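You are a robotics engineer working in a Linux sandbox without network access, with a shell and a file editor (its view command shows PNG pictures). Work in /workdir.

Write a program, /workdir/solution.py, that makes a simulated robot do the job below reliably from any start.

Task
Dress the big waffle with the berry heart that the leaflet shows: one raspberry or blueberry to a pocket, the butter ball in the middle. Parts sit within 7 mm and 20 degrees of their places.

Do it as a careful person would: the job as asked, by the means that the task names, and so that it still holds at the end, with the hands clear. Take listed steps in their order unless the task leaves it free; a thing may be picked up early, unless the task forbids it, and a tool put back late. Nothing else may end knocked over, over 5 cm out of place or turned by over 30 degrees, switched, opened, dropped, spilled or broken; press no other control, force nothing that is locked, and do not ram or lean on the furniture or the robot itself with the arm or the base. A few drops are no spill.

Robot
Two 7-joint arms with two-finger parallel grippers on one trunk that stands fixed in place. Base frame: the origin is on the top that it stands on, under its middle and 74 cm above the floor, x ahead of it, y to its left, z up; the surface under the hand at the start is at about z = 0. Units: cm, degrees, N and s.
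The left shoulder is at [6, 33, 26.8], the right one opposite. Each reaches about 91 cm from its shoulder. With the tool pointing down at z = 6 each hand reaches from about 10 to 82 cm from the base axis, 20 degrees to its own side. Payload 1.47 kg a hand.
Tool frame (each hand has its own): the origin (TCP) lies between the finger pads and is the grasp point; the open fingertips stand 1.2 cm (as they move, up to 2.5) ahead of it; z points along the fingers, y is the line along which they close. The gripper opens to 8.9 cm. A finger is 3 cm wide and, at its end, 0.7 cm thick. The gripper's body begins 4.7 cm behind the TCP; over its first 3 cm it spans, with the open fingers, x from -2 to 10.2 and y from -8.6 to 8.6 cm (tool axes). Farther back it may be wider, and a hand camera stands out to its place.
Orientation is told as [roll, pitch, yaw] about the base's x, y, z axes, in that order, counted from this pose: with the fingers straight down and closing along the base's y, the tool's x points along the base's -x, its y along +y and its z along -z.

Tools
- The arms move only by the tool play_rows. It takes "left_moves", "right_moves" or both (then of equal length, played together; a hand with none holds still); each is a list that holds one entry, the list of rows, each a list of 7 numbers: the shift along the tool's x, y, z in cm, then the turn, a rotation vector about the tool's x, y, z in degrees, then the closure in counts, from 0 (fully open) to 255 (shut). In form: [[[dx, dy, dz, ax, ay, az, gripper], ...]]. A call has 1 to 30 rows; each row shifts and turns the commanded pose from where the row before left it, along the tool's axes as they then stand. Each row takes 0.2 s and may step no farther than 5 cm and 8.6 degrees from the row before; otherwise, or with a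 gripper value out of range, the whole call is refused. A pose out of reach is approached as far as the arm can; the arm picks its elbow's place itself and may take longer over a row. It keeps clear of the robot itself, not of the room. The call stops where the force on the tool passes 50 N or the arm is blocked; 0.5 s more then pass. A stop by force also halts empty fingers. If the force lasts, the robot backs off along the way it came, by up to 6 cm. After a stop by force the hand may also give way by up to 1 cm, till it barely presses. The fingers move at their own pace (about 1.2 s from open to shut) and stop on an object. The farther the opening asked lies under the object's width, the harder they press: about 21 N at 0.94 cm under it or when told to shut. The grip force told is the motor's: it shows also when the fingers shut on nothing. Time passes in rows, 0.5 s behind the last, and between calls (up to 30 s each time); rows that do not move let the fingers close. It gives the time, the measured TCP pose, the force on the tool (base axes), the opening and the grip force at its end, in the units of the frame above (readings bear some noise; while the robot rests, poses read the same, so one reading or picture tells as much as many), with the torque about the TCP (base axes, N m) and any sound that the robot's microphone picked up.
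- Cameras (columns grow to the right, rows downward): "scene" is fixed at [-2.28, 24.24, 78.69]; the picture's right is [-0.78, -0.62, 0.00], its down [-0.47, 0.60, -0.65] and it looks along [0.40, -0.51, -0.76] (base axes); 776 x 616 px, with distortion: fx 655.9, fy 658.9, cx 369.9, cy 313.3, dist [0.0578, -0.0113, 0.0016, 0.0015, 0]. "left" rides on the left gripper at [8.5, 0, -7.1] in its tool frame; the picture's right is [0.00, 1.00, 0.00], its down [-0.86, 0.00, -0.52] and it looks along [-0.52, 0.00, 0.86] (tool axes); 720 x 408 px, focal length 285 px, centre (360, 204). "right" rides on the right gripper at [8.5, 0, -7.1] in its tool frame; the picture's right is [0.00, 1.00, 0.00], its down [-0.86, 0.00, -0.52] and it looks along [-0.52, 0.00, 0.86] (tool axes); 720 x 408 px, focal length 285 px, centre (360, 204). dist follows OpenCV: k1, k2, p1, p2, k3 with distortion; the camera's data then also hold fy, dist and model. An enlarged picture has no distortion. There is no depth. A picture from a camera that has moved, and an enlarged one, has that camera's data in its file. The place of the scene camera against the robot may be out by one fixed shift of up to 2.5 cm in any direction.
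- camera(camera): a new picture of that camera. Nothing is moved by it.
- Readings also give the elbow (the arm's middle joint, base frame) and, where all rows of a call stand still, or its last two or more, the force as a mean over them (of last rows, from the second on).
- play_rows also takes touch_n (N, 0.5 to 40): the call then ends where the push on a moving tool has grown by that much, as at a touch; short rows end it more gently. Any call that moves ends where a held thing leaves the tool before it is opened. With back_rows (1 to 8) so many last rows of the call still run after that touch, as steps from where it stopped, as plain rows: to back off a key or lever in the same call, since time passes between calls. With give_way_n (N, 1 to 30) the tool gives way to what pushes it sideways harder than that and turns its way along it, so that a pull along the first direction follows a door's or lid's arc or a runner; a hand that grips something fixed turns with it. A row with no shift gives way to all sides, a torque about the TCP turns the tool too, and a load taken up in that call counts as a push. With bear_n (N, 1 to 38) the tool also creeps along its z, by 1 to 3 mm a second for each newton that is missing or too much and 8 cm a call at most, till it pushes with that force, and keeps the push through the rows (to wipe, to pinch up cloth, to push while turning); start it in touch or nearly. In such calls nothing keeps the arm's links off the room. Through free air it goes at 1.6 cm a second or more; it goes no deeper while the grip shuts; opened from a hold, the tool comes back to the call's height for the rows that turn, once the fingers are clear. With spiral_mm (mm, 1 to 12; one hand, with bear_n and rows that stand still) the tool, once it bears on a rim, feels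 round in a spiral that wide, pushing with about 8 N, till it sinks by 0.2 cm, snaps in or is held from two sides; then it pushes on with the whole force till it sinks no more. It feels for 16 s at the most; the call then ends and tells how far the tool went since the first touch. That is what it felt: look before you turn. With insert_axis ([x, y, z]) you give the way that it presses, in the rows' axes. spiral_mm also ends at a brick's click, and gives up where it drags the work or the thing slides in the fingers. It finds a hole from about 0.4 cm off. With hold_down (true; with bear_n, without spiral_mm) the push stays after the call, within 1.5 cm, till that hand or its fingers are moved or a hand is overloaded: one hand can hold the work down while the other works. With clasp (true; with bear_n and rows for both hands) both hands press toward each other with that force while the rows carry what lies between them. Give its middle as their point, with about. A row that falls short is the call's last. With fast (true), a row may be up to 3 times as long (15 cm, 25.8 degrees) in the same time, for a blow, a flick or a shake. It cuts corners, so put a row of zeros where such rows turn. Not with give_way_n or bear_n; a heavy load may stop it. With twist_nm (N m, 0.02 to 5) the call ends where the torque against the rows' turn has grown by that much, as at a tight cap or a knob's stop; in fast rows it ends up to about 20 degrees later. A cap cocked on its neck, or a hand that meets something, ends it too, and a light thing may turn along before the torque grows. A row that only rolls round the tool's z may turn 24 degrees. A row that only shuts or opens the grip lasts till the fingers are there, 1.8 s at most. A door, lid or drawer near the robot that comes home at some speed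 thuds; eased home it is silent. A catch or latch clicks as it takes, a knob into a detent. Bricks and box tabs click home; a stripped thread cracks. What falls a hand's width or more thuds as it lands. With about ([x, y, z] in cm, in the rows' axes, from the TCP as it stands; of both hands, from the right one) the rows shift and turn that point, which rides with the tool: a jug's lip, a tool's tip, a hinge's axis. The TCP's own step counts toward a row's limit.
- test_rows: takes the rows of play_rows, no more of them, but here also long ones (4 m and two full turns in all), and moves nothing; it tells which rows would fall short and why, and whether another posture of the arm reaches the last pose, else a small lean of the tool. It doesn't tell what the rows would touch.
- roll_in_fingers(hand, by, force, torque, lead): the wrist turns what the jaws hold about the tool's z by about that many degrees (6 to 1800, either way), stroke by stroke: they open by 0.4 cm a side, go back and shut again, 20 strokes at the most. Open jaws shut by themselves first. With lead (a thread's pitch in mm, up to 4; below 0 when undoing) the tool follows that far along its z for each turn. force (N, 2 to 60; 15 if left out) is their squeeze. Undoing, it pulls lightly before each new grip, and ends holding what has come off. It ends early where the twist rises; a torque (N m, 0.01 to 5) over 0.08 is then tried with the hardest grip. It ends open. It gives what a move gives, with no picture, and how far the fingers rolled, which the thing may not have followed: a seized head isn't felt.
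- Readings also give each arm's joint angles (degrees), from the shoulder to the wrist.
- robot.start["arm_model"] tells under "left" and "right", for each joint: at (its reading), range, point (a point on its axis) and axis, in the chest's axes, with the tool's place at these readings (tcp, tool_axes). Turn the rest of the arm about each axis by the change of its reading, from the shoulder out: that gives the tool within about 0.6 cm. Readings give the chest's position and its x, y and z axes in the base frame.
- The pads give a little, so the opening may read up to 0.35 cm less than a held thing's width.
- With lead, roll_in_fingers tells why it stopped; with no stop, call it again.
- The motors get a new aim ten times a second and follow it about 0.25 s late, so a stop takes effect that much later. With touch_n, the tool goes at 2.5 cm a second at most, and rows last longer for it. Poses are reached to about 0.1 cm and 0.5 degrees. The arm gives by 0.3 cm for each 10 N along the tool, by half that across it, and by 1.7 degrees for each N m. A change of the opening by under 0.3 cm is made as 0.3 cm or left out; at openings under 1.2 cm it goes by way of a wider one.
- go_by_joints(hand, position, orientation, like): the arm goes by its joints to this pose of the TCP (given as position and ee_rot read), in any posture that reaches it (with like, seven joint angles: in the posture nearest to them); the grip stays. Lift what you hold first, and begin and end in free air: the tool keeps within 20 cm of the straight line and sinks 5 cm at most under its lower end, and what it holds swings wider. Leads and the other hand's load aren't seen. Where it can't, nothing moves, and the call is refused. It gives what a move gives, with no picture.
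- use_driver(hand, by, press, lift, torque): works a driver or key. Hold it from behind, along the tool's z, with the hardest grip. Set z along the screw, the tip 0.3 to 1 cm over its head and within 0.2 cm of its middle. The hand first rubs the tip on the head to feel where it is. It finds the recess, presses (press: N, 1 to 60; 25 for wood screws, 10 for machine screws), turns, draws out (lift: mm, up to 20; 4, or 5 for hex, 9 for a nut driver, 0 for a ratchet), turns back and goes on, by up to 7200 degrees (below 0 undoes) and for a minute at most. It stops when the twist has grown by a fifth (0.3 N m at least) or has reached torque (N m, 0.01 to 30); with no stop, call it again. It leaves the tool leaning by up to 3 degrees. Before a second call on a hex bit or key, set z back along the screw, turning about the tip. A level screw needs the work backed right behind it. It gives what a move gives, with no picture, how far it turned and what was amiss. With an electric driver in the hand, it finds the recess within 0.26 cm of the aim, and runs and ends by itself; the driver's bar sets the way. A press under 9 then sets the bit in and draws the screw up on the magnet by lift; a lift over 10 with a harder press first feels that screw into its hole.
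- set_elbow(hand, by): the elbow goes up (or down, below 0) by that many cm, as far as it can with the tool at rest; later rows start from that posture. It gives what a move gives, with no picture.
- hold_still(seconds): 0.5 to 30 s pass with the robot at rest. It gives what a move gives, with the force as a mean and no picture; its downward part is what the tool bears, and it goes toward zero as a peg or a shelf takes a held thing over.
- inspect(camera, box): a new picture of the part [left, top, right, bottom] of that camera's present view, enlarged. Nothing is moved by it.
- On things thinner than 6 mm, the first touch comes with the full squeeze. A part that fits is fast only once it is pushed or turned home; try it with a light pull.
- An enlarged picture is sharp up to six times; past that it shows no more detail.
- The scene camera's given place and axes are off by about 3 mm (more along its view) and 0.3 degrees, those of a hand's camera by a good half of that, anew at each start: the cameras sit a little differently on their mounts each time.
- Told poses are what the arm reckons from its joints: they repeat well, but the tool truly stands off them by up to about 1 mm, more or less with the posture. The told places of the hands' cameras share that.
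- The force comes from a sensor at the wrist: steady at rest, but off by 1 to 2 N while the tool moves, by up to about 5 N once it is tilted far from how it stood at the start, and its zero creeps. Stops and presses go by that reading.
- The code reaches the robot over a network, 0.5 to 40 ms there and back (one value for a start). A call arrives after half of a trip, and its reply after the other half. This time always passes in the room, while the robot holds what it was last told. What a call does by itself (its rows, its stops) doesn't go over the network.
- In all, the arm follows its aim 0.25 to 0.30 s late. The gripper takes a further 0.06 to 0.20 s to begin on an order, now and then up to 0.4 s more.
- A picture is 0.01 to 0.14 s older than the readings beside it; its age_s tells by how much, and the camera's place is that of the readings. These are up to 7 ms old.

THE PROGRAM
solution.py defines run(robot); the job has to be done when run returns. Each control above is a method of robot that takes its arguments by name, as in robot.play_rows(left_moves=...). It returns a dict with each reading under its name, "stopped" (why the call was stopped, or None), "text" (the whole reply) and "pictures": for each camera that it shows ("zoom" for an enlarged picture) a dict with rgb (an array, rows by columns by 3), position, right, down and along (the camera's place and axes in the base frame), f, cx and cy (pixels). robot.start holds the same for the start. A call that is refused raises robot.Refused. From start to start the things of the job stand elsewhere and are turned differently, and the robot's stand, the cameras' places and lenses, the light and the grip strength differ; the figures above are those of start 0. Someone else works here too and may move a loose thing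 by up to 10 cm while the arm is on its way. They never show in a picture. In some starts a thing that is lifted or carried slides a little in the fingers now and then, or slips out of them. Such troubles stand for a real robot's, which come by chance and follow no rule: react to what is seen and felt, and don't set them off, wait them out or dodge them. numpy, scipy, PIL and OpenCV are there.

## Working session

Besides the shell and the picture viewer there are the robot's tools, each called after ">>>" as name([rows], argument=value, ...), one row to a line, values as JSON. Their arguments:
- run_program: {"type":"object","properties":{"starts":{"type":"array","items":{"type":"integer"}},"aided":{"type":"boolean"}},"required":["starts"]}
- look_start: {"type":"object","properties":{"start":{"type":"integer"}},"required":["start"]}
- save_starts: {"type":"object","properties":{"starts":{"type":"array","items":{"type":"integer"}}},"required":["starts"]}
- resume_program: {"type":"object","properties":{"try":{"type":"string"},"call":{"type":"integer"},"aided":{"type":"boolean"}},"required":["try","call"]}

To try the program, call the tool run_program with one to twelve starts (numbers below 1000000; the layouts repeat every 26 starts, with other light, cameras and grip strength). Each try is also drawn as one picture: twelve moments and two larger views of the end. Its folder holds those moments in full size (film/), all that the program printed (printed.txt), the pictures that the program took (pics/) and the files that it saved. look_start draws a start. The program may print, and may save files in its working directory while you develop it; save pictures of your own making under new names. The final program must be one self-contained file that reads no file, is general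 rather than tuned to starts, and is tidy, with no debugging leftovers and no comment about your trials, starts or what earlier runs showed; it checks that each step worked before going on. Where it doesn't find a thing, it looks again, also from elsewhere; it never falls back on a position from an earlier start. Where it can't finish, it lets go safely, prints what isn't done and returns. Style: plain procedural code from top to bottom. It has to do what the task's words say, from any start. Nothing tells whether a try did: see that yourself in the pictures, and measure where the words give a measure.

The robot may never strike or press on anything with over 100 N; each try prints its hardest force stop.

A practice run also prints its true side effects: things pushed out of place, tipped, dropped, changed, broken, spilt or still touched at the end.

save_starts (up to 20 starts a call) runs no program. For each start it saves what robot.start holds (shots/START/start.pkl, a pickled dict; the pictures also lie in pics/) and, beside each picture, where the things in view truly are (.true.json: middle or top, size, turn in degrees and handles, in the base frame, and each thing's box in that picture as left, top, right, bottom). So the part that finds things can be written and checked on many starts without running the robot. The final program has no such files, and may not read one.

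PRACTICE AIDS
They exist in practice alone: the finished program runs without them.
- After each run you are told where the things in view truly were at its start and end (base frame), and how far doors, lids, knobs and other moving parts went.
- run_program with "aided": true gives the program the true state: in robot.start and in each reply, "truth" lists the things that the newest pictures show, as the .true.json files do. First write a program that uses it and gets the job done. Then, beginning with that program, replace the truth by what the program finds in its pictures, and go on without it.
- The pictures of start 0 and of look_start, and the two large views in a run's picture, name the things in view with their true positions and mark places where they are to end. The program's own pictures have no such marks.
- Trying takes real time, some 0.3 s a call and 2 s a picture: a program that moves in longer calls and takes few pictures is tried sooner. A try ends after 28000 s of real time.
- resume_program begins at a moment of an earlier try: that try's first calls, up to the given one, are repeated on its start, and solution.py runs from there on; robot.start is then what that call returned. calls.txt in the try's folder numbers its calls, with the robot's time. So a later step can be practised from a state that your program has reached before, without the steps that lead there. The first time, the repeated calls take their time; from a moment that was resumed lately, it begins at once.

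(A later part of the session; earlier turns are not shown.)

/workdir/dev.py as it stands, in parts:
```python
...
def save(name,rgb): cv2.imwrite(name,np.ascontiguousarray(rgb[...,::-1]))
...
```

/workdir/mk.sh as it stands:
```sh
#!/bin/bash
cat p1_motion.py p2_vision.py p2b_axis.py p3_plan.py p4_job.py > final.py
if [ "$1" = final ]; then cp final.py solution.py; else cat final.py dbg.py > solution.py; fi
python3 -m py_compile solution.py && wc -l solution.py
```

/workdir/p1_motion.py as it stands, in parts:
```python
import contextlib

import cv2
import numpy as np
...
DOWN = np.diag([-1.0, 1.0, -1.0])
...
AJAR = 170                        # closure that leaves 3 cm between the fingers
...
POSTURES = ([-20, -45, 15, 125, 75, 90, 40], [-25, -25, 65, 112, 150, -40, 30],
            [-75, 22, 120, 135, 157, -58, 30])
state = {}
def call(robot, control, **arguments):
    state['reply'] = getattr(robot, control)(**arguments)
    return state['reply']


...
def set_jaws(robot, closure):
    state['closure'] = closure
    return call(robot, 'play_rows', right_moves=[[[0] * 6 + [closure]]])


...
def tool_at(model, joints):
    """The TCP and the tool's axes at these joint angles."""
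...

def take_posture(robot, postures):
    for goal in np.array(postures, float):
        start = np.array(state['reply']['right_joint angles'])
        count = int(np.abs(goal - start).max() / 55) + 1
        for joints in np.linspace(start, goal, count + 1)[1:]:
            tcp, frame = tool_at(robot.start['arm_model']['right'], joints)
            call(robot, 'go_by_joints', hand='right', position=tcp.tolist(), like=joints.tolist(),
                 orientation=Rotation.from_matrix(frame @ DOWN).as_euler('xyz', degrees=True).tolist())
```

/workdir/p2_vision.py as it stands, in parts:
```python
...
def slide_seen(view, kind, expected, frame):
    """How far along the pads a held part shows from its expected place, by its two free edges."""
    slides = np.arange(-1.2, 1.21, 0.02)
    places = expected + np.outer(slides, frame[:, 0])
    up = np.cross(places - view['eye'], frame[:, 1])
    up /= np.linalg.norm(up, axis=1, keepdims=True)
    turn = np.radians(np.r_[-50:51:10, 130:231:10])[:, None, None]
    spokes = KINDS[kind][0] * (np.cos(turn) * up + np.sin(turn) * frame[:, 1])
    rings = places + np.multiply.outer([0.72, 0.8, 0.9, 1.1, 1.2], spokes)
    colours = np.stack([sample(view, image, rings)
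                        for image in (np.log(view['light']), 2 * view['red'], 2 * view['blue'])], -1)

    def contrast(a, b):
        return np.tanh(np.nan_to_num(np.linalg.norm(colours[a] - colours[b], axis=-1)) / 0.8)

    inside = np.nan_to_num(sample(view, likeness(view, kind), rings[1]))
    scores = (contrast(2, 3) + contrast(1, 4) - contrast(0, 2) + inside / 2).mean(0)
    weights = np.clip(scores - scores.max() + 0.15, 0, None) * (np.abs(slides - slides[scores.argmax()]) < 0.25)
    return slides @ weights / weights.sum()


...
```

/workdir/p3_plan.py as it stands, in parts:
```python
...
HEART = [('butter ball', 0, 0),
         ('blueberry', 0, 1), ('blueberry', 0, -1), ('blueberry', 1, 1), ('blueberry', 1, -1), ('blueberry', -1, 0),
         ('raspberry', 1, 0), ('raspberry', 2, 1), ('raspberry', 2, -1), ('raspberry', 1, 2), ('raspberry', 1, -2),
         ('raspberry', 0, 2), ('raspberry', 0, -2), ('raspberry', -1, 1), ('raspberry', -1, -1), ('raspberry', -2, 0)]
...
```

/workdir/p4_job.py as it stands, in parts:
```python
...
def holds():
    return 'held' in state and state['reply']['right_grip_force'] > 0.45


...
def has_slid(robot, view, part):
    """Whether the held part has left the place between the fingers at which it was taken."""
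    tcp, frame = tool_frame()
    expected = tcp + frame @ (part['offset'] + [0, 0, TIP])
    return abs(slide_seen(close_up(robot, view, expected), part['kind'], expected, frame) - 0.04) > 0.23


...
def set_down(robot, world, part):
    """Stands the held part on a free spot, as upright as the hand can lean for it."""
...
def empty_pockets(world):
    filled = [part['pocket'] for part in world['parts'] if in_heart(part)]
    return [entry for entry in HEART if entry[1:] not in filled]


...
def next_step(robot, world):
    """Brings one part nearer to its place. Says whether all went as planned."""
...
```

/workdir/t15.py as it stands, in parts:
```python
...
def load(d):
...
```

```bash
cd /workdir && cat p4_job.py; cat dbg.py
```

```text
# ---------------------------------------------------------------- looking about
LOOKOUTS = [((31, -38, 15), 0, 10), ((33, -16, 15), 0, 5), ((33, 4, 15), 0, 5), ((21, -9, 16), 75, 10),
            ((37, 4, 20), 180, 20), ((24, 7, 20), 180, 5), ((16, -9, 19), 180, 5), ((22, -18, 18), 130, 0),
            ((35, -24, 20), 180, 20)]
MORE_LOOKOUTS = [((24, -46, 16), -60, 0), ((36, -32, 14), 20, 10), ((38, -8, 14), -20, 5), ((26, 12, 15), 90, 0),
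                 ((16, 10, 16), 200, 0), ((14, -14, 14), 215, 0), ((28, -8, 14), -80, 10)]


def snap(robot):
    return dict(robot.camera(camera='right')['pictures']['right'], tool=tool_frame())


def close_up(robot, view, point):
    """The present view around that point, enlarged six times."""
    column, row = np.clip(project(view, point), [60, 34], [660, 374]).astype(int).tolist()
    picture = robot.inspect(camera='right', box=[column - 60, row - 34, column + 60, row + 34])['pictures']['zoom']
    return make_view(dict(picture, tool=tool_frame()), enlarged=True)


def draw_back(robot):
    """Lifts the hand to where it has room, and brings the arm back into its usual posture."""
    move(robot, [raised(present_pose())])
    move(robot, [drawn_in(present_pose())])
    tip, yaw, _ = present_pose()
    move(robot, [(at_height(tip[:2], 18), yaw, 0.0)])
    if present_pose()[0][2] > 14:
        with contextlib.suppress(robot.Refused):
            take_posture(robot, POSTURES[-1:])


def pictures_from(robot, lookouts):
    pictures = []
    for tip, yaw, lean in lookouts:
        move(robot, [(np.array(tip, float), yaw, lean)])
        pictures.append(snap(robot))
    return pictures


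def find_clutter(world, views):
    """Points on whatever else lies about: spots that no view shows as bare table or tray."""
    def bareness(view):
        return view['light'] * ((np.abs(view['red']) < 0.25) & (np.abs(view['blue']) < 0.4))

    seen = from_above(views, bareness, 0.7)
    brightest = np.nan_to_num(np.fmax.reduce(seen)).astype(np.float32)
    around = cv2.morphologyEx(brightest, cv2.MORPH_CLOSE, np.ones((45, 45)))
    taken = (brightest < 0.66 * around + 0.02) & (np.isfinite(seen).sum(0) > 1)
    taken &= np.linalg.norm(MAP - world['waffle'][:2], axis=-1) > PLATE_RADIUS + 1.5
    taken &= (np.linalg.norm(MAP - BASE, axis=-1) > 14) & (MAP[..., 0] > 9)
    taken &= to_local(world['leaflet'], MAP)[..., 0] < -0.5
    for part in world['parts']:
        taken &= np.linalg.norm(MAP - part['at'][:2], axis=-1) > 2.0
    taken = cv2.morphologyEx(taken.astype(np.uint8), cv2.MORPH_OPEN, np.ones((5, 5)))
    return at_height(MAP[::3, ::3][taken[::3, ::3] > 0], 1.4)


def understand(pictures):
    """What these pictures show: the parts, the waffle, the tray, the leaflet and the clutter."""
    first = 'calibrated' not in state
    if first:
        state.update(white=table_white(pictures), camera=camera_on_tool(pictures))
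    views = [make_view(picture) for picture in pictures]
    world = {'waffle': find_waffle(views), 'tray': find_tray(views),
             'parts': [part for kind in KINDS for part in triangulate(views, kind)]}
    if world['waffle'] is None:
        return None
    if first:
        state.update(mount=find_mount_error(world, views), calibrated=True)
        return understand(pictures)
    for part in world['parts']:
        pocket = tuple(np.rint(to_local(world['waffle'], part['at']) / PITCH).astype(int).tolist())
        if np.linalg.norm(part['at'] - pocket_place(world, pocket, part['kind'])) < 0.6 and np.hypot(*pocket) < 3.3:
            part['pocket'] = pocket
            part['at'][2] = pocket_place(world, pocket, part['kind'])[2]
        elif abs(part['at'][2] - standing_height(world, part)) < 0.45:
            part['at'][2] = standing_height(world, part)
    world['leaflet'] = find_leaflet(views, world['waffle'])
    world['clutter'] = find_clutter(world, views)
    return world


def missing(world):
    kinds = [part['kind'] for part in world['parts']]
    return [kind for kind in KINDS if kinds.count(kind) < sum(entry[0] == kind for entry in HEART)]


def survey(robot, before):
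    """Looks over the whole table. Parts that are still where they were keep what was known of them."""
    if before is not None:
        draw_back(robot)
    if not holds():
        set_jaws(robot, AJAR)
    pictures = []
    for lookouts in (LOOKOUTS, MORE_LOOKOUTS):
        pictures += pictures_from(robot, lookouts)
        world = understand(pictures)
        if world is not None:
            world['parts'] += [state['held']] if holds() else []
            if not missing(world):
                break
    for part in world['parts'] if world else []:
        same = [old for old in before['parts'] if old['kind'] == part['kind']
                and np.linalg.norm(old['at'] - part['at']) < 0.4] if before else [{'axis': UP}]
        part.update({key: same[0][key] for key in ('axis', 'misses') if same and key in same[0]})
    return world


# ---------------------------------------------------------------- handling
def holds():
    return 'held' in state and state['reply']['right_grip_force'] > 0.45


def grip(robot, kind, opened):
    """Closes on a soft part with 2 to 3 N. Says whether it is between the fingers.

    Jaws that stop short of the opening asked may go on to their full squeeze. So a short
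    order sets them closing, and the next row asks for the width at which they will stop:
    a change too small to be made, which leaves the light press as it is."""
    clear = KINDS[kind][2]
    for press in (9, 10, 11):
        set_jaws(robot, clear)
        reply = call(robot, 'play_rows', right_moves=[[[0, 0, -0.1, 0, 0, 0, clear + press],
                                                      [0, 0, 0.1, 0, 0, 0, clear + 4]]])
        reply = set_jaws(robot, closure_for(reply['right_opening']))
        if reply['right_grip_force'] > 1.1:
            return True
        set_jaws(robot, opened)
    return False


def creep(robot, pose):
    """Goes the last of the way gently. Returns by how much it fell short."""
    if not move(robot, [backed_off(pose, 2.0)], step=0.5, touch_n=5):
        move(robot, [pose], step=0.2, touch_n=3.5)
    return np.linalg.norm(present_pose()[0] - pose[0])


def has_slid(robot, view, part):
    """Whether the held part has left the place between the fingers at which it was taken."""
    tcp, frame = tool_frame()
    expected = tcp + frame @ (part['offset'] + [0, 0, TIP])
    return abs(slide_seen(close_up(robot, view, expected), part['kind'], expected, frame) - 0.04) > 0.23


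def pick(robot, world, part):
    """Picks the part up, noting in it how it sits in the fingers. Says whether that worked."""
    tries = 0
    for yaw, lean, offset, opened in grasp_choices(world, part):
        grasp = holding_pose(part['at'], yaw, lean, offset)
        state['closure'] = opened
        route = tries < 3 and find_route(robot, world, hover_for(grasp), [grasp])
        if not route:
            continue
        tries += 1
        if move(robot, route):
            return False
        place = pinpoint(make_view(snap(robot)), part['kind'], part['at'])
        if place is None:
            return False
        part['at'] = place
        grasp = holding_pose(place, yaw, lean, offset)
        if not in_reach(robot, [grasp]):
            continue
        if creep(robot, grasp) < 0.3 and grip(robot, part['kind'], opened):
            tcp, frame = tool_frame()
            state['held'] = part
            part.update(offset=((place - tcp) @ frame - [0, 0, TIP]) * [1, 0, 1], axis_held=part.pop('axis') @ frame)
            part.pop('pocket', None)
            move(robot, [backed_off(grasp, 1.5), hover_for(grasp)], step=1.5)
            return holds()
        move(robot, [backed_off(grasp, 2.5), hover_for(grasp)], step=1.5)
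    return False


def let_go(robot, pose):
    set_jaws(robot, closure_for(state['reply']['right_opening'] + 0.5))
    del state['held']
    move(robot, [backed_off(pose, 1.6)], step=0.5)
    move(robot, [hover_for(pose)])


def lowering_pose(place, kind, yaw, lean, offset):
    """The pose that has the held part just over that place, and the fingers' corners off the ground."""
    tip, yaw, lean = holding_pose(place + [0, 0, 0.1], yaw, lean, offset)
    lowest = place[2] - KINDS[kind][1] + 0.12 + 1.5 * abs(np.sin(np.radians(lean)))
    return np.array([*tip[:2], max(tip[2], lowest)]), yaw, lean


def set_down(robot, world, part):
    """Stands the held part on a free spot, as upright as the hand can lean for it."""
    kind = part['kind']
    lean, tilt = righting_lean(part['axis_held'])
    for xy in free_spots(world, part)[:90:3]:
        place = at_height(xy, ground_height(world, xy) + KINDS[kind][1])
        balls = obstacles(world, place, part, 26)
        poses = [lowering_pose(place, kind, yaw, lean, part['offset']) for yaw in polar(xy)[1] + np.arange(-120, 181, 20)]
        poses = [pose for pose in poses if clearance(pose, balls) > 0.5]

        def cost(pose):
            outward = (axes(*pose[1:]) @ part['axis_held'])[:2] @ (xy - BASE) / polar(xy)[0]
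            return strain(pose) + abs(pose[1] - present_pose()[1]) / 90 - 8 * outward * (tilt > 25)

        for pose in sorted(poses, key=cost)[:4]:
            route = find_route(robot, world, hover_for(pose), [pose])
            if route:
                if move(robot, route) or not holds():
                    return False
                if creep(robot, pose) > 0.6 or not holds():
                    move(robot, [hover_for(pose)], step=1.5)
                    return False
                let_go(robot, pose)
                found = pinpoint(make_view(snap(robot)), kind, place, 2.0)
                if found is not None:
                    part['at'] = found
                return found is not None
    return False


def seating_pose(world, pocket, kind, yaw, offset):
    tip, yaw, lean = holding_pose(pocket_place(world, pocket, kind), yaw, 0.0, offset)
    return np.array([*tip[:2], max(tip[2] + 0.1, WAFFLE_TOP + 0.18)]), yaw, lean


def put_in_pocket(robot, world, part, pocket):
    kind = part['kind']
    balls = obstacles(world, pocket_place(world, pocket, kind), part)
    balls = balls[balls[:, 2] > WAFFLE_TOP - 0.3]
    poses = [seating_pose(world, pocket, kind, world['waffle'][2] + turn, part['offset']) for turn in (0, -90, 90, 180)]
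    held_yaw = present_pose()[1]
    for pose in sorted(poses, key=lambda pose: crowding(clearance(pose, balls, 2.3)) + abs(pose[1] - held_yaw) / 2000):
        route = find_route(robot, world, hover_for(pose), [pose])
        if route:
            break
    else:
        return set_down(robot, world, part)
    if move(robot, route) or not holds():
        return False
    view = make_view(snap(robot))
    if has_slid(robot, view, part):
        return set_down(robot, world, part)
    waffle = find_waffle([view])
    if waffle is None or np.linalg.norm(waffle[:2] - world['waffle'][:2]) > 0.6:
        return False
    world['waffle'] = waffle
    pose = seating_pose(world, pocket, kind, pose[1], part['offset'])
    if creep(robot, pose) > 0.5 or not holds():
        move(robot, [hover_for(pose)], step=1.5)
        return False
    let_go(robot, pose)
    place = pinpoint(make_view(snap(robot)), kind, pocket_place(world, pocket, kind), 0.5)
    if place is not None:
        part.update(at=place, pocket=pocket, axis=UP)
    return place is not None


def in_heart(part):
    return (part['kind'], *part.get('pocket', ())) in HEART


def empty_pockets(world):
    filled = [part['pocket'] for part in world['parts'] if in_heart(part)]
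    return [entry for entry in HEART if entry[1:] not in filled]


def next_part(world):
    """The part to take next: what lies astray on the waffle, then the kinds in the leaflet's order."""
    wanted = [entry[0] for entry in empty_pockets(world)]

    def rank(part):
        astray = np.linalg.norm(part['at'][:2] - world['waffle'][:2]) < WAFFLE_RADIUS
        return (not astray, wanted.index(part['kind']), part.get('misses', 0), polar(part['at'])[0])

    loose = [part for part in world['parts'] if not in_heart(part) and part['kind'] in wanted]
    return min((part for part in loose if part.get('misses', 0) < 4), key=rank, default=None)


def next_step(robot, world):
    """Brings one part nearer to its place. Says whether all went as planned."""
    if not holds():
        part = next_part(world)
        if part is None:
            return False
        part.setdefault('axis', UP)
        if not pick(robot, world, part):
            part['misses'] = part.get('misses', 0) + 1
            return False
    part = state['held']
    pockets = [entry[1:] for entry in empty_pockets(world) if entry[0] == part['kind']]
    if pockets and tilt_of(DOWN @ part['axis_held']) < UPRIGHT / 2:
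        return put_in_pocket(robot, world, part, pockets[0])
    return set_down(robot, world, part)


def run(robot):
    state.clear()
    state.update(reply=robot.start, closure=AJAR, mount=np.zeros(6))
    park_left_arm(robot)
    take_posture(robot, POSTURES)
    world = survey(robot, None) or survey(robot, None)
    if world is None:
        print('Not done: the waffle was not found, and nothing was moved.')
        return
    fewest, idle = len(HEART), 0
    while empty_pockets(world) and idle < 10:
        for _ in range(3 * len(HEART)):
            if not empty_pockets(world) or not next_step(robot, world):
                break
        world = survey(robot, world) or world
        idle = 0 if len(empty_pockets(world)) < fewest else idle + 1
        fewest = min(fewest, len(empty_pockets(world)))
    if holds():
        set_down(robot, world, state['held'])
        draw_back(robot)
    for kind, away, left in empty_pockets(world):
        print(f'Not done: no {kind} sits in the pocket {away} ahead and {left} left of the middle.')


# ================= debugging wrappers
import time as _time, pickle as _pickle
np.set_printoptions(suppress=True, precision=2, linewidth=200)
_T = {'truth': None, 'log': []}
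def _near(p, kind=None):
    T = [t for t in (_T['truth'] or []) if t['name'] in KINDS and kind in (None, t['name'])]
    if not T or p is None: return ''
    t = min(T, key=lambda t: np.linalg.norm(np.array(t['centre']) - p))
    return 'TRUE %s d=%s tilt=%s' % (t['centre'], np.array(t['centre']) - p, t['tilt'])
class _Spy:
    def __init__(s, r): s.r = r; s.start = r.start; s.Refused = r.Refused; s.tests = 0; s.n = 0
    def __getattr__(s, name):
        def f(**kw):
            r = getattr(s.r, name)(**kw)
            if name == 'test_rows': s.tests += 1
            if r.get('truth') and r.get('pictures'): _T['truth'] = r['truth']
            if r.get('pictures'):
                s.n += 1
                _T['log'].append((name, r.get('truth'), {k: state['reply'].get(k) for k in ('right_position', 'right_ee_rot', 'right_opening', 'clock')}))
            if r.get('stopped'): print('   STOPPED t=%s' % r['clock'], r['stopped'], r['right_position'], r['right_force'], r['right_opening'], r['right_grip_force'])
            if name == 'play_rows' and ('sound' in r['text'].lower() or 'thud' in r['text']): print('   SOUND', [l for l in r['text'].split('\n') if 'sound' in l.lower() or 'thud' in l])
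            return r
        return f
def _wrap(name, after):
    f = globals()[name]
    def g(*a, **k):
        r = f(*a, **k); after(r, *a, **k); return r
    globals()[name] = g
def _clock(): return 't=%.0f' % state['reply']['clock']
def _und(w, pictures):
    if w is None: print('no world'); return
    print(_clock(), 'WORLD', len(pictures), 'pics', len(w['parts']), 'parts', sum('pocket' in p for p in w['parts']), 'seated; waffle', w['waffle'], 'tray', w['tray'], 'leaflet', w['leaflet'], 'mount', state['mount'], 'clutter', len(w['clutter']))
_wrap('understand', _und)
def _zoom(view, kind, at, tag):
    u, v = project(view, at)
    u, v = int(np.clip(u, 60, 660)), int(np.clip(v, 34, 374))
    z = _T['robot'].r.inspect(camera='right', box=[u - 60, v - 34, u + 60, v + 34])
    p = dict(z['pictures']['zoom']); rgb = p.pop('rgb')
    _T['zooms'].append(dict(p, jpg=cv2.imencode('.png', rgb)[1], kind=kind, at=at, tag=tag, tool=tool_frame(), truth=_T['truth'], box=(u - 60, v - 34), white=state['white'], eye=view['eye'], axes=view['axes']))
def _pin(r, view, kind, guess, *a):
    print('   pinpoint', kind, guess, '->', r, _near(r if r is not None else guess, kind))
    if _ZOOM: _zoom(view, kind, guess if r is None else r, 'pin')
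_ZOOM = False
_T['zooms'] = []
_wrap('pinpoint', _pin)
def _held(r, view, kind, expected, frame):
    tip = tool_frame()[0] + TIP * frame[:, 2]
    T = [t for t in (_T['truth'] or []) if t['name'] == kind]
    s = ''
    if T:
        t = min(T, key=lambda t: np.linalg.norm(np.array(t['centre']) - tip)); s = 'TRUE %s tilt %s' % ((t['centre'] - tip) @ frame, t['tilt'])
    print('   held', (expected - tip) @ frame, '->', (expected - tip) @ frame + [r, 0, 0], s, 'gf', state['reply']['right_grip_force'], 'open', state['reply']['right_opening'], 'slide %.2f' % r, 'SLID' if abs(r - 0.04) > 0.23 else '')
_wrap('slide_seen', _held)
_wrap('move', lambda r, robot, route, *a, **k: r in ('out of reach', 'fell short') and print('   UNREACHED', _clock(), r, route[-1], present_pose(), [l for l in state['reply']['text'].split('\n') if 'reach' in l]))
_wrap('next_step', lambda r, robot, world: not r and 'held' in state and not holds() and print('   LOST', _clock(), state['held']['kind'], state['reply']['right_opening'], state['reply']['right_grip_force']))
_wrap('creep', lambda r, robot, pose: print('   creep', '%.2f' % r, 'SHORT ' + state['reply']['text'][:300] if r > 0.3 else '', pose[0], 'yaw %.0f lean %.0f' % pose[1:], 'err', present_pose()[0] - pose[0], 'F', state['reply']['right_force']))
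_wrap('pick', lambda r, robot, world, part, *a: print(_clock(), 'PICK', part['kind'], part['at'], '->', r, part.get('offset'), 'gf', state['reply']['right_grip_force'], 'open', state['reply']['right_opening'], 'tests', robot.tests))
_wrap('set_down', lambda r, robot, world, part, *a: print(_clock(), 'SET', part['kind'], part['at'], r, 'tests', robot.tests))
_wrap('put_in_pocket', lambda r, robot, world, part, pocket: print(_clock(), 'PUT', part['kind'], pocket, r, 'waffle', world['waffle']))
_wrap('grip', lambda r, robot, kind, opened: print('   grip', r, 'from', opened, state['reply']['right_opening'], state['reply']['right_grip_force']))
_run = run
def run(robot):
    t0 = _time.time()
    import io, contextlib, traceback
    buf = io.StringIO()
    try:
        with contextlib.redirect_stdout(buf):
            try: _T['robot'] = _Spy(robot); _run(_T['robot'])
            except Exception: traceback.print_exc(file=buf); print('CRASH')
    finally:
        open('log.txt', 'w').write(buf.getvalue())
        out = buf.getvalue()
        print({k: out.count(k) for k in ('STOPPED', 'SHORT', 'False', 'WORLD', 'SET ', 'CRASH', 'SLID', 'UNREACHED', 'LOST', 'SOUND') if k in out})
        _pickle.dump(_T['log'], open('log.pkl', 'wb')); _pickle.dump(_T['zooms'], open('zooms.pkl', 'wb'))
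        print([l for l in out.split('\n') if 'Not done' in l])
        print('END', _clock(), 'real %.0f' % (_time.time() - t0), [(t['name'][:4], t['tilt']) for t in (_T['truth'] or []) if t['tilt'] > 5])
```

```bash
cd /workdir && cat t22.py; cat t20.py; ls runs | tail -20; cat runs/048_start194/log.txt | grep -n -i "held\|SET" | head -40
```

```text
import pickle, numpy as np, cv2, re, glob, sys, json
from PIL import Image
import final
from final import *
np.set_printoptions(suppress=True, precision=2, linewidth=220)
def parts(view, kind, expected, frame):
    slides = np.arange(-1.2, 1.21, 0.02)
    places = expected + np.outer(slides, frame[:, 0])
    up = np.cross(places - view['eye'], frame[:, 1]); up /= np.linalg.norm(up, axis=1, keepdims=True)
    turn = np.radians(np.r_[-50:51:10, 130:231:10])[:, None, None]
    spokes = KINDS[kind][0] * (np.cos(turn) * up + np.sin(turn) * frame[:, 1])
    rings = places + np.multiply.outer([0.72, 0.8, 0.9, 1.1, 1.2], spokes)
    colours = np.stack([sample(view, image, rings) for image in (np.log(view['light']), 2 * view['red'], 2 * view['blue'])], -1)
    def contrast(a, b): return np.tanh(np.nan_to_num(np.linalg.norm(colours[a] - colours[b], axis=-1)) / 0.8)
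    inside = np.nan_to_num(sample(view, likeness(view, kind), rings[1]))
    return slides, contrast(2, 3) + contrast(1, 4), contrast(0, 2), inside
D = []
for f in sorted(glob.glob('runs/04[34]*/zooms.pkl')):
    for z in pickle.load(open(f, 'rb')):
        if z['tag'] != 'held': continue
        tcp, frame = z['tool']
        state.update(white=z['white'], mount=np.zeros(6), camera=(np.zeros(3), np.eye(3)))
        v = make_view(dict(z, rgb=cv2.imdecode(z['jpg'], 1)), True); v.update(eye=z['eye'], axes=z['axes'])
        D.append((z['kind'], *parts(v, z['kind'], z['at'], frame)))
d = 'runs/048_start194/pics/'
state['white'] = table_white([{'rgb': np.array(Image.open(f).convert('RGB'))} for f in sorted(glob.glob(d + '*_right.png'))[1:10]])
c = json.load(open(d + '124_zoom.json')); A = np.array([c['right'], c['down'], c['along']]).T
v = make_view(dict(c, rgb=np.array(Image.open(d + '124_zoom.png').convert('RGB')), tool=(np.zeros(3), np.eye(3))), True); v.update(eye=np.array(c['position']), axes=A)
ray = A @ np.array([(360 - c['cx']) / c['f'], (215 - c['cy']) / c['f'], 1]); at = v['eye'] + ray / np.linalg.norm(ray) * 13.1
frame = A @ np.array([[0, 1, 0], [-0.857, 0, -0.516], [-0.516, 0, 0.857]])
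D.append(('blueberry', *parts(v, 'blueberry', at, frame)))
_, s, e, k, i = D[-1]
for name, a in (('edge', e), ('inner', k), ('inside', i)): print(name, a[:11].mean(0)[40:110:4], '\n     ', a[11:].mean(0)[40:110:4])
print(s[40:110:4])
pickle.dump(D, open('held.pkl', 'wb'))
import pickle, numpy as np, cv2, re, glob, sys
import final
from final import *
np.set_printoptions(suppress=True, precision=2, linewidth=200)

def est(view, kind, tip, frame, expected):
    alongs = np.arange(-1.4, 1.41, 0.02)
    places = tip + (np.outer(alongs, [1, 0, 0]) + expected * [0, 1, 1]) @ frame.T
    way = places - view['eye']
    up = np.cross(way, frame[:, 1]); up /= np.linalg.norm(up, axis=1, keepdims=True)
    turn = np.radians(np.r_[-50:51:10, 130:231:10])[:, None, None]
    spokes = KINDS[kind][0] * (np.cos(turn) * up + np.sin(turn) * frame[:, 1])
    rings = places + np.multiply.outer([0.72, 0.8, 0.9, 1.1, 1.2], spokes)
    colours = np.stack([sample(view, image, rings) for image in (np.log(view['light']), 2 * view['red'], 2 * view['blue'])], -1)
    def step(a, b): return np.tanh(np.nan_to_num(np.linalg.norm(colours[a] - colours[b], axis=-1)) / SC)
    edges = step(2, 3) + step(1, 4) - K * step(0, 2)
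    inside = np.nan_to_num(sample(view, likeness(view, kind), rings[1]))
    scores = (edges + L * inside).mean(0)
    k = scores.argmax()
    w = np.clip(scores - scores[k] + 0.15, 0, None) * (np.abs(alongs - alongs[k]) < 0.25)
    return alongs @ w / w.sum(), scores[k]
D = []
for f in sorted(glob.glob('runs/04[34]*/zooms.pkl')):
    for z in pickle.load(open(f, 'rb')):
        if z['tag'] != 'held': continue
        tcp, frame = z['tool']; tip = tcp + TIP * frame[:, 2]
        state.update(white=z['white'], mount=np.zeros(6), camera=(np.zeros(3), np.eye(3)))
        v = make_view(dict(z, rgb=cv2.imdecode(z['jpg'], 1)), 3.0); v.update(eye=z['eye'], axes=z['axes']); v['free'][:] = 1
        t = min((t for t in z['truth'] if t['name'] == z['kind']), key=lambda t: np.linalg.norm(np.array(t['centre']) - tip))
        for k in ('red', 'blue', 'light'): v[k] = v[k].astype(np.float32)
        del v['rgb']
        D.append((f[14:17], v, z['kind'], tip, frame, (z['at'] - tip) @ frame, (t['centre'] - tip) @ frame))
for SC, K, L in ((0.5, 1, 0.5), (0.8, 1, 0.5), (0.8, 0.5, 0.3), (0.3, 1, 0.5)):
    R = np.array([(*est(v, kind, tip, frame, e), e[0], t[0]) for _, v, kind, tip, frame, e, t in D])
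    kinds = np.array([d[2] for d in D]); runs = np.array([d[0] for d in D])
    print(SC, K, L)
    for kind in KINDS:
        r = R[kinds == kind]; d = r[:, 0] - r[:, 2]
        print('  ', kind, len(r), 'est-exp mean %.2f sd %.2f' % (d.mean(), d.std()), np.sort(d)[[0, 1, -2, -1]], 'score', np.sort(r[:, 1])[[0, 1, len(r) // 2]])
print([(r, round(float(np.median((R[:, 0] - R[:, 2])[runs == r])), 2)) for r in sorted(set(runs))])
042_start141
042_start142
042_start143
043_start141
044_start156
044_start158
044_start159
044_start160
044_start161
044_start162
044_start163
044_start165
044_start166
044_start168
044_start169
044_start171
045_start165
046_start165
047_start165
048_start194
7:   held [-0.02  0.   -0.24] -> [ 0.09  0.   -0.24]  gf 3.9 open 1.76 slide 0.11 
15:   held [ 0.62  0.   -0.24] -> [ 0.6   0.   -0.24]  gf 3.4 open 1.6 slide -0.02 
23:   held [ 0.01 -0.   -0.24] -> [-0.05 -0.   -0.24]  gf 3.0 open 1.55 slide -0.06 
31:   held [-0.66 -0.   -0.14] -> [-0.04 -0.   -0.14]  gf 2.8 open 1.6 slide 0.63 SLID
34:t=160 SET blueberry [16.83 -5.9   0.75] True tests 13
40:   held [ 0.03 -0.   -0.11] -> [-0.   -0.   -0.11]  gf 2.3 open 1.55 slide -0.03 
48:   held [-0.67  0.   -0.3 ] -> [-0.66  0.   -0.3 ]  gf 3.5 open 1.6 slide 0.01 
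58:t=258 SET blueberry [16.9  -6.05  0.75] True tests 22
63:   held [-0.02 -0.   -0.13] -> [-0.02 -0.   -0.13]  gf 1.2 open 1.51 slide 0.00 
73:t=307 SET raspberry [16.83 -5.95  1.  ] True tests 28
78:   held [ 1.06 -0.   -0.2 ] -> [ 0.97 -0.   -0.2 ]  gf 2.0 open 1.76 slide -0.09 
86:   held [-0.03 -0.   -0.14] -> [-0.01 -0.   -0.14]  gf 1.7 open 1.76 slide 0.01 
94:   held [-0.97 -0.   -0.15] -> [-0.88 -0.   -0.15]  gf 2.9 open 1.76 slide 0.09 
102:   held [ 0.03  0.   -0.28] -> [ 0.14  0.   -0.28]  gf 2.1 open 1.72 slide 0.12 
110:   held [-0.03 -0.   -0.21] -> [ 0.04 -0.   -0.21]  gf 3.2 open 1.76 slide 0.07 
118:   held [ 0.08  0.   -0.13] -> [ 0.21  0.   -0.13]  gf 2.3 open 1.72 slide 0.14 
126:   held [ 0.01 -0.   -0.13] -> [ 0.13 -0.   -0.13]  gf 2.3 open 1.68 slide 0.12 
134:   held [ 0.05  0.   -0.1 ] -> [ 0.07  0.   -0.1 ]  gf 1.5 open 1.72 slide 0.03 
142:   held [-0.02 -0.   -0.22] -> [-0.04 -0.   -0.22]  gf 2.0 open 1.76 slide -0.02 
150:   held [ 0.01  0.   -0.25] -> [ 0.13  0.   -0.25]  gf 2.2 open 1.72 slide 0.12 
```

```bash
cd /workdir && cat > t23.py <<'E'
import pickle, numpy as np
np.set_printoptions(suppress=True, precision=2, linewidth=220)
D = pickle.load(open('held.pkl','rb'))
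def est(s, scores):
    w = np.clip(scores - scores.max() + 0.15, 0, None) * (np.abs(s - s[scores.argmax()]) < 0.25)
    return s @ w / w.sum()
def margin(s, scores):
    near = np.abs(s) < 0.2
    return scores[near].max() - scores[np.abs(s) > 0.35].max()
for name, f in dict(
    cur=lambda e,k,i: (e-k+i/2).mean(0),
    mn=lambda e,k,i: np.minimum((e-k+i/2)[:11].mean(0),(e-k+i/2)[11:].mean(0)),
    i25=lambda e,k,i: (e-k+i/4).mean(0),
    i0=lambda e,k,i: (e-k).mean(0),
    mn0=lambda e,k,i: np.minimum((e-k)[:11].mean(0),(e-k)[11:].mean(0)),
    mn25=lambda e,k,i: np.minimum((e-k+i/4)[:11].mean(0),(e-k+i/4)[11:].mean(0)),
    mix=lambda e,k,i: np.minimum((e-k)[:11].mean(0),(e-k)[11:].mean(0))/2+(e-k+i/2).mean(0)/2,
    mix2=lambda e,k,i: np.minimum((e-k)[:11].mean(0),(e-k)[11:].mean(0))+i.mean(0)/4,
    ).items():
    R = np.array([(est(s,f(e,k,i)), margin(s,f(e,k,i))) for kind,s,e,k,i in D]); kinds=np.array([d[0] for d in D])
    print(name, 'false case', R[-1])
    for kind in ('butter ball','blueberry','raspberry'):
        r=R[:-1][kinds[:-1]==kind]
        print('    ',kind,len(r),'mean %.2f sd %.2f'%(r[:,0].mean(),r[:,0].std()),np.sort(r[:,0])[[0,1,-2,-1]],'margin',np.sort(r[:,1])[[0,1,2,len(r)//2]])
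E
python3 t23.py
```

```text
cur false case [ 0.72 -0.08]
     butter ball 13 mean 0.08 sd 0.03 [0.   0.03 0.11 0.12] margin [0.64 0.66 0.75 0.84]
     blueberry 65 mean -0.03 sd 0.08 [-0.13 -0.13  0.04  0.48] margin [-0.4   0.01  0.08  1.02]
     raspberry 130 mean 0.08 sd 0.06 [-0.05 -0.03  0.21  0.25] margin [-0.02  0.01  0.04  0.54]
mn false case [0.06 0.03]
     butter ball 13 mean 0.07 sd 0.04 [-0.    0.02  0.13  0.14] margin [0.75 0.77 0.81 0.92]
     blueberry 65 mean -0.03 sd 0.08 [-0.13 -0.12  0.09  0.51] margin [-0.03  0.21  0.33  1.07]
     raspberry 130 mean 0.09 sd 0.08 [-0.06 -0.06  0.34  0.53] margin [-0.04 -0.02  0.01  0.73]
i25 false case [-0.03  0.13]
     butter ball 13 mean 0.08 sd 0.03 [0.01 0.04 0.11 0.11] margin [0.5  0.54 0.58 0.69]
     blueberry 65 mean -0.02 sd 0.08 [-0.13 -0.12  0.05  0.49] margin [-0.25  0.1   0.21  0.91]
     raspberry 130 mean 0.08 sd 0.05 [-0.05 -0.03  0.2   0.25] margin [-0.01  0.06  0.06  0.45]
i0 false case [-0.04  0.34]
     butter ball 13 mean 0.08 sd 0.03 [0.02 0.04 0.11 0.11] margin [0.34 0.35 0.37 0.51]
     blueberry 65 mean -0.02 sd 0.07 [-0.12 -0.11  0.06  0.49] margin [-0.1   0.2   0.24  0.78]
     raspberry 130 mean 0.07 sd 0.05 [-0.05 -0.02  0.18  0.24] margin [0.   0.06 0.07 0.32]
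mn0 false case [-0.06  0.27]
     butter ball 13 mean 0.07 sd 0.04 [-0.    0.02  0.11  0.14] margin [0.36 0.38 0.39 0.56]
     blueberry 65 mean -0.02 sd 0.08 [-0.14 -0.13  0.09  0.5 ] margin [-0.02  0.17  0.36  0.87]
     raspberry 130 mean 0.07 sd 0.07 [-0.06 -0.04  0.23  0.52] margin [-0.02  0.04  0.07  0.34]
mn25 false case [-0.05  0.26]
     butter ball 13 mean 0.07 sd 0.04 [-0.    0.02  0.12  0.14] margin [0.5  0.55 0.59 0.71]
     blueberry 65 mean -0.03 sd 0.05 [-0.12 -0.12  0.04  0.09] margin [0.   0.36 0.37 0.92]
     raspberry 130 mean 0.08 sd 0.07 [-0.06 -0.04  0.24  0.53] margin [-0.01  0.03  0.03  0.5 ]
mix false case [-0.04  0.15]
     butter ball 13 mean 0.07 sd 0.04 [-0.    0.02  0.11  0.13] margin [0.57 0.57 0.6  0.75]
     blueberry 65 mean -0.03 sd 0.08 [-0.13 -0.13  0.06  0.49] margin [-0.24  0.13  0.26  0.97]
     raspberry 130 mean 0.08 sd 0.05 [-0.05 -0.03  0.2   0.24] margin [0.01 0.06 0.06 0.46]
mix2 false case [-0.06  0.07]
     butter ball 13 mean 0.07 sd 0.04 [-0.    0.02  0.11  0.14] margin [0.56 0.61 0.64 0.77]
     blueberry 65 mean -0.03 sd 0.08 [-0.14 -0.14  0.07  0.49] margin [-0.22  0.09  0.22  1.  ]
     raspberry 130 mean 0.07 sd 0.05 [-0.06 -0.04  0.2   0.23] margin [0.03 0.03 0.06 0.46]
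```

```bash
cd /workdir && python3 - <<'E'
import re
def sub(f, a, b):
    s = open(f).read(); assert s.count(a) == 1, (f, a, s.count(a)); open(f, 'w').write(s.replace(a, b))
sub('p2_vision.py', """    scores = (contrast(2, 3) + contrast(1, 4) - contrast(0, 2) + inside / 2).mean(0)
""", """    scores = (contrast(2, 3) + contrast(1, 4) - contrast(0, 2) + inside / 4).mean(0) - 0.1 * np.abs(slides)
""")
sub('p1_motion.py', """def take_posture(robot, postures):
    for goal in np.array(postures, float):
        start = np.array(state['reply']['right_joint angles'])
        count = int(np.abs(goal - start).max() / 55) + 1
        for joints in np.linspace(start, goal, count + 1)[1:]:
            tcp, frame = tool_at(robot.start['arm_model']['right'], joints)
            call(robot, 'go_by_joints', hand='right', position=tcp.tolist(), like=joints.tolist(),
                 orientation=Rotation.from_matrix(frame @ DOWN).as_euler('xyz', degrees=True).tolist())
""", """def take_posture(robot, postures):
    \"\"\"Goes through these postures by the joints, as far as the arm agrees to.\"\"\"
    for goal in np.array(postures, float):
        start = np.array(state['reply']['right_joint angles'])
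        count = int(np.abs(goal - start).max() / 55) + 1
        for joints in np.linspace(start, goal, count + 1)[1:]:
            tcp, frame = tool_at(robot.start['arm_model']['right'], joints)
            try:
                call(robot, 'go_by_joints', hand='right', position=tcp.tolist(), like=joints.tolist(),
                     orientation=Rotation.from_matrix(frame @ DOWN).as_euler('xyz', degrees=True).tolist())
            except robot.Refused as refusal:
                print('The arm keeps its posture:', refusal)
                return
""")
sub('p1_motion.py', "import contextlib\n\n", "")
sub('p4_job.py', """        with contextlib.suppress(robot.Refused):
            take_posture(robot, POSTURES[-1:])
""", """        take_posture(robot, POSTURES[-1:])
""")
sub('p4_job.py', """    if not holds():
        set_jaws(robot, AJAR)
    pictures = []
""", """    if not holds():
        state.pop('held', None)
        set_jaws(robot, AJAR)
    pictures = []
""")
sub('p4_job.py', """    if has_slid(robot, view, part):
        return set_down(robot, world, part)
""", """    if part.get('slides', 0) < 2 and has_slid(robot, view, part):
        part['slides'] = part.get('slides', 0) + 1
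        return set_down(robot, world, part)
""")
sub('p4_job.py', """def run(robot):
""", """def work(robot, world):
    \"\"\"Takes step after step for as long as they go as planned.\"\"\"
    try:
        for _ in range(3 * len(HEART)):
            if not empty_pockets(world) or not next_step(robot, world):
                return
    except robot.Refused as refusal:
        print('A move was refused:', refusal)


def run(robot):
""")
sub('p4_job.py', """        for _ in range(3 * len(HEART)):
            if not empty_pockets(world) or not next_step(robot, world):
                break
        world = survey""", """        work(robot, world)
        world = survey""")
sub('dbg.py', "'LOST', 'SOUND')", "'LOST', 'SOUND', 'refused', 'keeps its')")
E
./mk.sh; ls shots | tr '\n' ' '; ls shots/0 shots/0/pics; python3 - <<'E'
import json,glob
f=glob.glob('/workdir/shots/3/pics/*scene*.true.json')[0]
T=json.load(open(f)); 
print(type(T), (T if isinstance(T,list) else T.keys()).__len__())
for t in (T if isinstance(T,list) else T['things'])[:30]: print({k:v for k,v in t.items() if k!='box'})
E
```

```text
1118 solution.py
0 1 10 11 12 13 14 15 16 17 18 19 2 20 21 22 23 24 25 3 4 5 6 7 8 9 shots/0:
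pics
start.pkl

shots/0/pics:
000_left.json
000_left.png
000_left.true.json
000_right.json
000_right.png
000_right.true.json
000_scene.json
000_scene.png
000_scene.true.json
<class 'dict'> 2
{'name': 'raspberry', 'centre': [47.7, -11.0, 1.0], 'size': [1.9, 1.8, 2.0], 'yaw': -99.0, 'tilt': 0, 'foot_top_z': [0.0, 2.0]}
{'name': 'raspberry', 'centre': [49.2, -5.3, 1.4], 'size': [1.9, 1.8, 2.0], 'yaw': 15.0, 'tilt': 0, 'foot_top_z': [0.4, 2.4]}
{'name': 'raspberry', 'centre': [7.4, -8.0, 1.0], 'size': [1.9, 1.8, 2.0], 'yaw': -138.0, 'tilt': 0, 'foot_top_z': [0.0, 2.0]}
{'name': 'blueberry', 'centre': [18.7, -0.9, 0.8], 'size': [1.7, 1.6, 1.5], 'yaw': -79.0, 'tilt': 0, 'foot_top_z': [0.0, 1.5]}
{'name': 'raspberry', 'centre': [42.6, -16.8, 1.0], 'size': [1.9, 1.8, 2.0], 'yaw': -165.0, 'tilt': 0, 'foot_top_z': [0.0, 2.0]}
{'name': 'blueberry', 'centre': [37.6, -6.5, 1.2], 'size': [1.7, 1.6, 1.5], 'yaw': -12.0, 'tilt': 0, 'foot_top_z': [0.4, 1.9]}
{'name': 'raspberry', 'centre': [4.3, -15.7, 1.0], 'size': [1.9, 1.8, 2.0], 'yaw': 150.0, 'tilt': 0, 'foot_top_z': [0.0, 2.0]}
{'name': 'raspberry', 'centre': [50.8, -1.4, 1.4], 'size': [1.9, 1.8, 2.0], 'yaw': -69.0, 'tilt': 0, 'foot_top_z': [0.4, 2.4]}
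{'name': 'blueberry', 'centre': [37.0, -16.1, 0.8], 'size': [1.7, 1.6, 1.5], 'yaw': 164.0, 'tilt': 0, 'foot_top_z': [0.0, 1.5]}
{'name': 'butter ball', 'centre': [15.4, -13.1, 0.9], 'size': [1.9, 1.8, 1.8], 'yaw': -24.0, 'tilt': 0, 'foot_top_z': [0.0, 1.8]}
{'name': 'blueberry', 'centre': [14.7, -22.4, 0.8], 'size': [1.7, 1.6, 1.5], 'yaw': 62.0, 'tilt': 0, 'foot_top_z': [0.0, 1.5]}
{'name': 'raspberry', 'centre': [44.0, 1.6, 1.4], 'size': [1.9, 1.8, 2.0], 'yaw': 137.0, 'tilt': 0, 'foot_top_z': [0.4, 2.4]}
{'name': 'raspberry', 'centre': [43.1, -13.2, 1.0], 'size': [1.9, 1.8, 2.0], 'yaw': 177.0, 'tilt': 0, 'foot_top_z': [0.0, 2.0]}
{'name': 'blueberry', 'centre': [9.6, -0.8, 0.8], 'size': [1.7, 1.6, 1.5], 'yaw': 41.0, 'tilt': 0, 'foot_top_z': [0.0, 1.5]}
{'name': 'raspberry', 'centre': [33.0, -5.9, 1.4], 'size': [1.9, 1.8, 2.0], 'yaw': -48.0, 'tilt': 0, 'foot_top_z': [0.4, 2.4]}
{'name': 'raspberry', 'centre': [30.0, -13.0, 1.0], 'size': [1.9, 1.8, 2.0], 'yaw': 98.0, 'tilt': 0, 'foot_top_z': [0.0, 2.0]}
```

```bash
cd /workdir && python3 - <<'E'
import json,glob,numpy as np
from PIL import Image
T=json.load(open('shots/3/pics/000_scene.true.json')); print(T.keys()); 
for k,v in T.items():
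    if k!='things': print(k, str(v)[:600])
print(sorted({t['name'] for s in range(26) for c in ('scene','left','right') for t in json.load(open(f'shots/{s}/pics/000_{c}.true.json'))['things']}))
ims=[Image.open(f'shots/{s}/pics/000_scene.png').convert('RGB').resize((388,308)) for s in (0,5,8,14,19,23)]
M=Image.new('RGB',(388*3,308*2))
for i,im in enumerate(ims): M.paste(im,(388*(i%3),308*(i//3)))
M.save('v/sc.png')
E
```

```text
dict_keys(['time_s', 'things'])
time_s 0.0
['big waffle', 'blueberry', 'butter ball', 'fruit dish', 'plunger', 'raspberry']
```

View /workdir/v/sc.png

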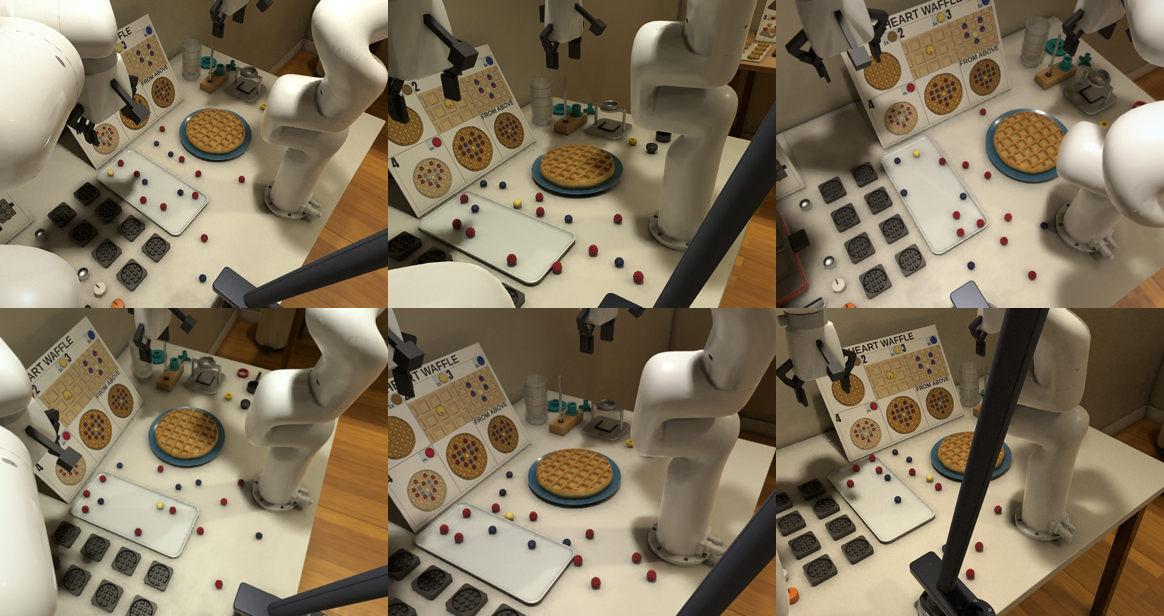

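>>> run_program(starts=[209])

```text
start 209: the program ran to its end; ended at 594 s after 495 calls; force stops 0; side effects: none; picture: runs/049_start209/film.png
truly, at the start (base frame, cm): raspberry middle [26.3, -6.1, 1.4], turned -29.0 degrees; raspberry middle [34.1, -19.9, 1.0], turned 109.0 degrees; raspberry middle [13.8, -24.1, 1.0], turned -50.0 degrees; blueberry middle [25.1, -21.0, 0.8], turned -120.0 degrees; raspberry middle [2.0, -11.6, 1.0], turned -39.0 degrees; blueberry middle [12.3, -12.0, 0.8], turned 36.0 degrees; raspberry middle [6.6, 5.0, 1.0], turned 113.0 degrees; raspberry middle [46.4, -6.0, 1.4], turned 143.0 degrees; blueberry middle [11.0, -5.4, 0.8], turned 28.0 degrees; butter ball middle [41.2, -1.3, 1.3], turned 117.0 degrees; blueberry middle [41.9, -10.1, 1.2], turned 123.0 degrees; raspberry middle [22.1, -11.6, 1.4], turned -90.0 degrees; raspberry middle [47.0, -9.9, 1.4], turned -52.0 degrees; blueberry middle [34.2, -10.8, 1.2], turned -43.0 degrees; raspberry middle [46.3, -18.6, 1.0], turned 160.0 degrees; raspberry middle [46.5, -22.6, 1.0], turned 122.0 degrees
truly, at the end (base frame, cm): raspberry middle [33.6, -41.5, 3.4], turned -90.0 degrees; raspberry middle [33.5, -30.6, 3.4], turned -129.0 degrees; raspberry middle [36.3, -33.3, 3.4], turned -18.0 degrees; blueberry middle [30.9, -33.4, 3.2], turned -180.0 degrees; raspberry middle [33.4, -35.9, 3.4], turned 36.0 degrees; blueberry middle [30.8, -38.7, 3.2], turned -49.0 degrees; raspberry middle [30.9, -30.7, 3.4], turned 112.0 degrees; raspberry middle [25.5, -36.0, 3.4], turned 144.0 degrees; blueberry middle [33.5, -33.3, 3.2], turned 12.0 degrees; butter ball middle [30.9, -35.9, 3.3], turned 119.0 degrees; blueberry middle [28.2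, -36.0, 3.2], turned 151.0 degrees; raspberry middle [36.3, -38.6, 3.4], turned -90.0 degrees; raspberry middle [28.2, -38.7, 3.4], turned -52.0 degrees; blueberry middle [33.5, -38.7, 3.2], turned -174.0 degrees; raspberry middle [28.2, -33.2, 3.4], turned 178.0 degrees; raspberry middle [30.9, -41.3, 3.4], turned 139.0 degrees
{'False': 2, 'WORLD': 4, 'SET ': 2, 'SLID': 1, 'UNREACHED': 1}
[]
END t=594 real 733 []
```

```bash
cd /workdir && grep -n -B3 -A4 "False\|SLID\|UNREACHED" runs/049_start209/log.txt | cut -c1-330; grep WORLD runs/049_start209/log.txt | cut -c1-250
```

```text
10-t=67 PUT butter ball (0, 0) True waffle [ 30.86 -35.82   0.64]
11-   pinpoint blueberry [ 12.12 -11.97   0.75] -> [ 12.19 -11.97   0.75] 
12-   creep 0.05  [ 12.19 -11.97   0.53] yaw -30 lean 0 err [0.03 0.01 0.03] F [0.1, -0.1, 0.4]
13:   grip False from 170 2.95 0.1
14-   pinpoint blueberry [ 12.19 -11.97   0.75] -> None 
15:t=94 PICK blueberry [ 12.19 -11.97   0.75] -> False None gf 0.1 open 2.95 tests 6
16-t=120 WORLD 9 pics 16 parts 1 seated; waffle [ 30.89 -35.89   0.3 ] tray [32.8 -7.   0.5] leaflet [ 50.2 -23.4   1. ] mount [ 0.07 -0.06  0.34 -0.11 -0.03 -0.1 ] clutter 1383
17-   pinpoint blueberry [ 25.06 -20.86   0.75] -> [ 25.11 -20.86   0.75] 
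18-   creep 0.01  [ 25.11 -20.86   0.53] yaw -30 lean 0 err [ 0.01 -0.01  0.  ] F [0.3, 0.1, 0.4]
19-   grip True from 170 1.61 2.9
--
42-   creep 0.07  [ 34.05 -10.67   0.93] yaw -30 lean 0 err [-0.01  0.06  0.03] F [-0.1, 0.0, 0.6]
43-   grip True from 170 1.61 2.4
44-t=215 PICK blueberry [ 34.05 -10.67   1.15] -> True [-0.05 -0.   -0.17] gf 3.1 open 1.61 tests 17
45:   held [-0.05 -0.   -0.17] -> [ 0.41 -0.   -0.17]  gf 2.6 open 1.61 slide 0.46 SLID
46-   creep 0.10  [ 28.85 -19.21   0.68] yaw 171 lean 0 err [0.06 0.07 0.04] F [0.0, -0.1, 0.6]
47-   pinpoint blueberry [ 28.8  -19.2    0.75] -> [ 28.8  -19.12   0.75] 
48-t=234 SET blueberry [ 28.8  -19.12   0.75] True tests 19
49-t=234 PUT blueberry (1, -1) True waffle [ 30.89 -35.86   0.4 ]
--
73-   pinpoint raspberry [  1.95 -11.57   1.  ] -> [  1.95 -11.55   1.  ] 
74-   creep 0.20  [  1.95 -11.55   0.78] yaw 106 lean 0 err [-0.04  0.01  0.2 ] F [0.1, 0.0, 0.6]
75-   grip True from 170 1.68 2.4
76:   UNREACHED t=329 out of reach (array([  1.95, -11.55,   7.5 ]), np.float64(105.5), 0) (array([  1.89, -11.58,   2.73]), np.float64(105.5), -0.1) ["right hand out of reach, approached as far as the arm can: row 2 (row 2: the arm would meet the robot's body; short by 0.8 cm and 0.0 degrees)"]
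77-t=329 PICK raspberry [  1.95 -11.55   1.  ] -> True [ 0.06 -0.    0.  ] gf 2.0 open 1.68 tests 60
78-   held [0.06 0.   0.  ] -> [0.09 0.   0.  ]  gf 2.1 open 1.68 slide 0.03 
79-   creep 0.10  [ 33.42 -35.84   3.5 ] yaw 180 lean 0 err [-0.06  0.03 -0.08] F [0.4, -0.3, 0.8]
80-   pinpoint raspberry [ 33.48 -35.84   3.4 ] -> [ 33.4  -35.74   3.4 ] 
t=39 WORLD 9 pics 16 parts 0 seated; waffle [ 30.88 -35.87   0.32] tray [32.8 -6.8  0.5] leaflet [ 50.2 -23.2   1. ] mount [ 0.07 -0.06  0.34 -0.11 -0.03 -0.1 ] clutter 1389
t=39 WORLD 9 pics 16 parts 0 seated; waffle [ 30.88 -35.87   0.32] tray [32.8 -6.8  0.5] leaflet [ 50.2 -23.2   1. ] mount [ 0.07 -0.06  0.34 -0.11 -0.03 -0.1 ] clutter 1389
t=120 WORLD 9 pics 16 parts 1 seated; waffle [ 30.89 -35.89   0.3 ] tray [32.8 -7.   0.5] leaflet [ 50.2 -23.4   1. ] mount [ 0.07 -0.06  0.34 -0.11 -0.03 -0.1 ] clutter 1383
t=594 WORLD 9 pics 16 parts 16 seated; waffle [ 30.87 -35.93   0.24] tray [32.6 -7.   0.5] leaflet [ 50.2 -23.    1. ] mount [ 0.07 -0.06  0.34 -0.11 -0.03 -0.1 ] clutter 1349
```

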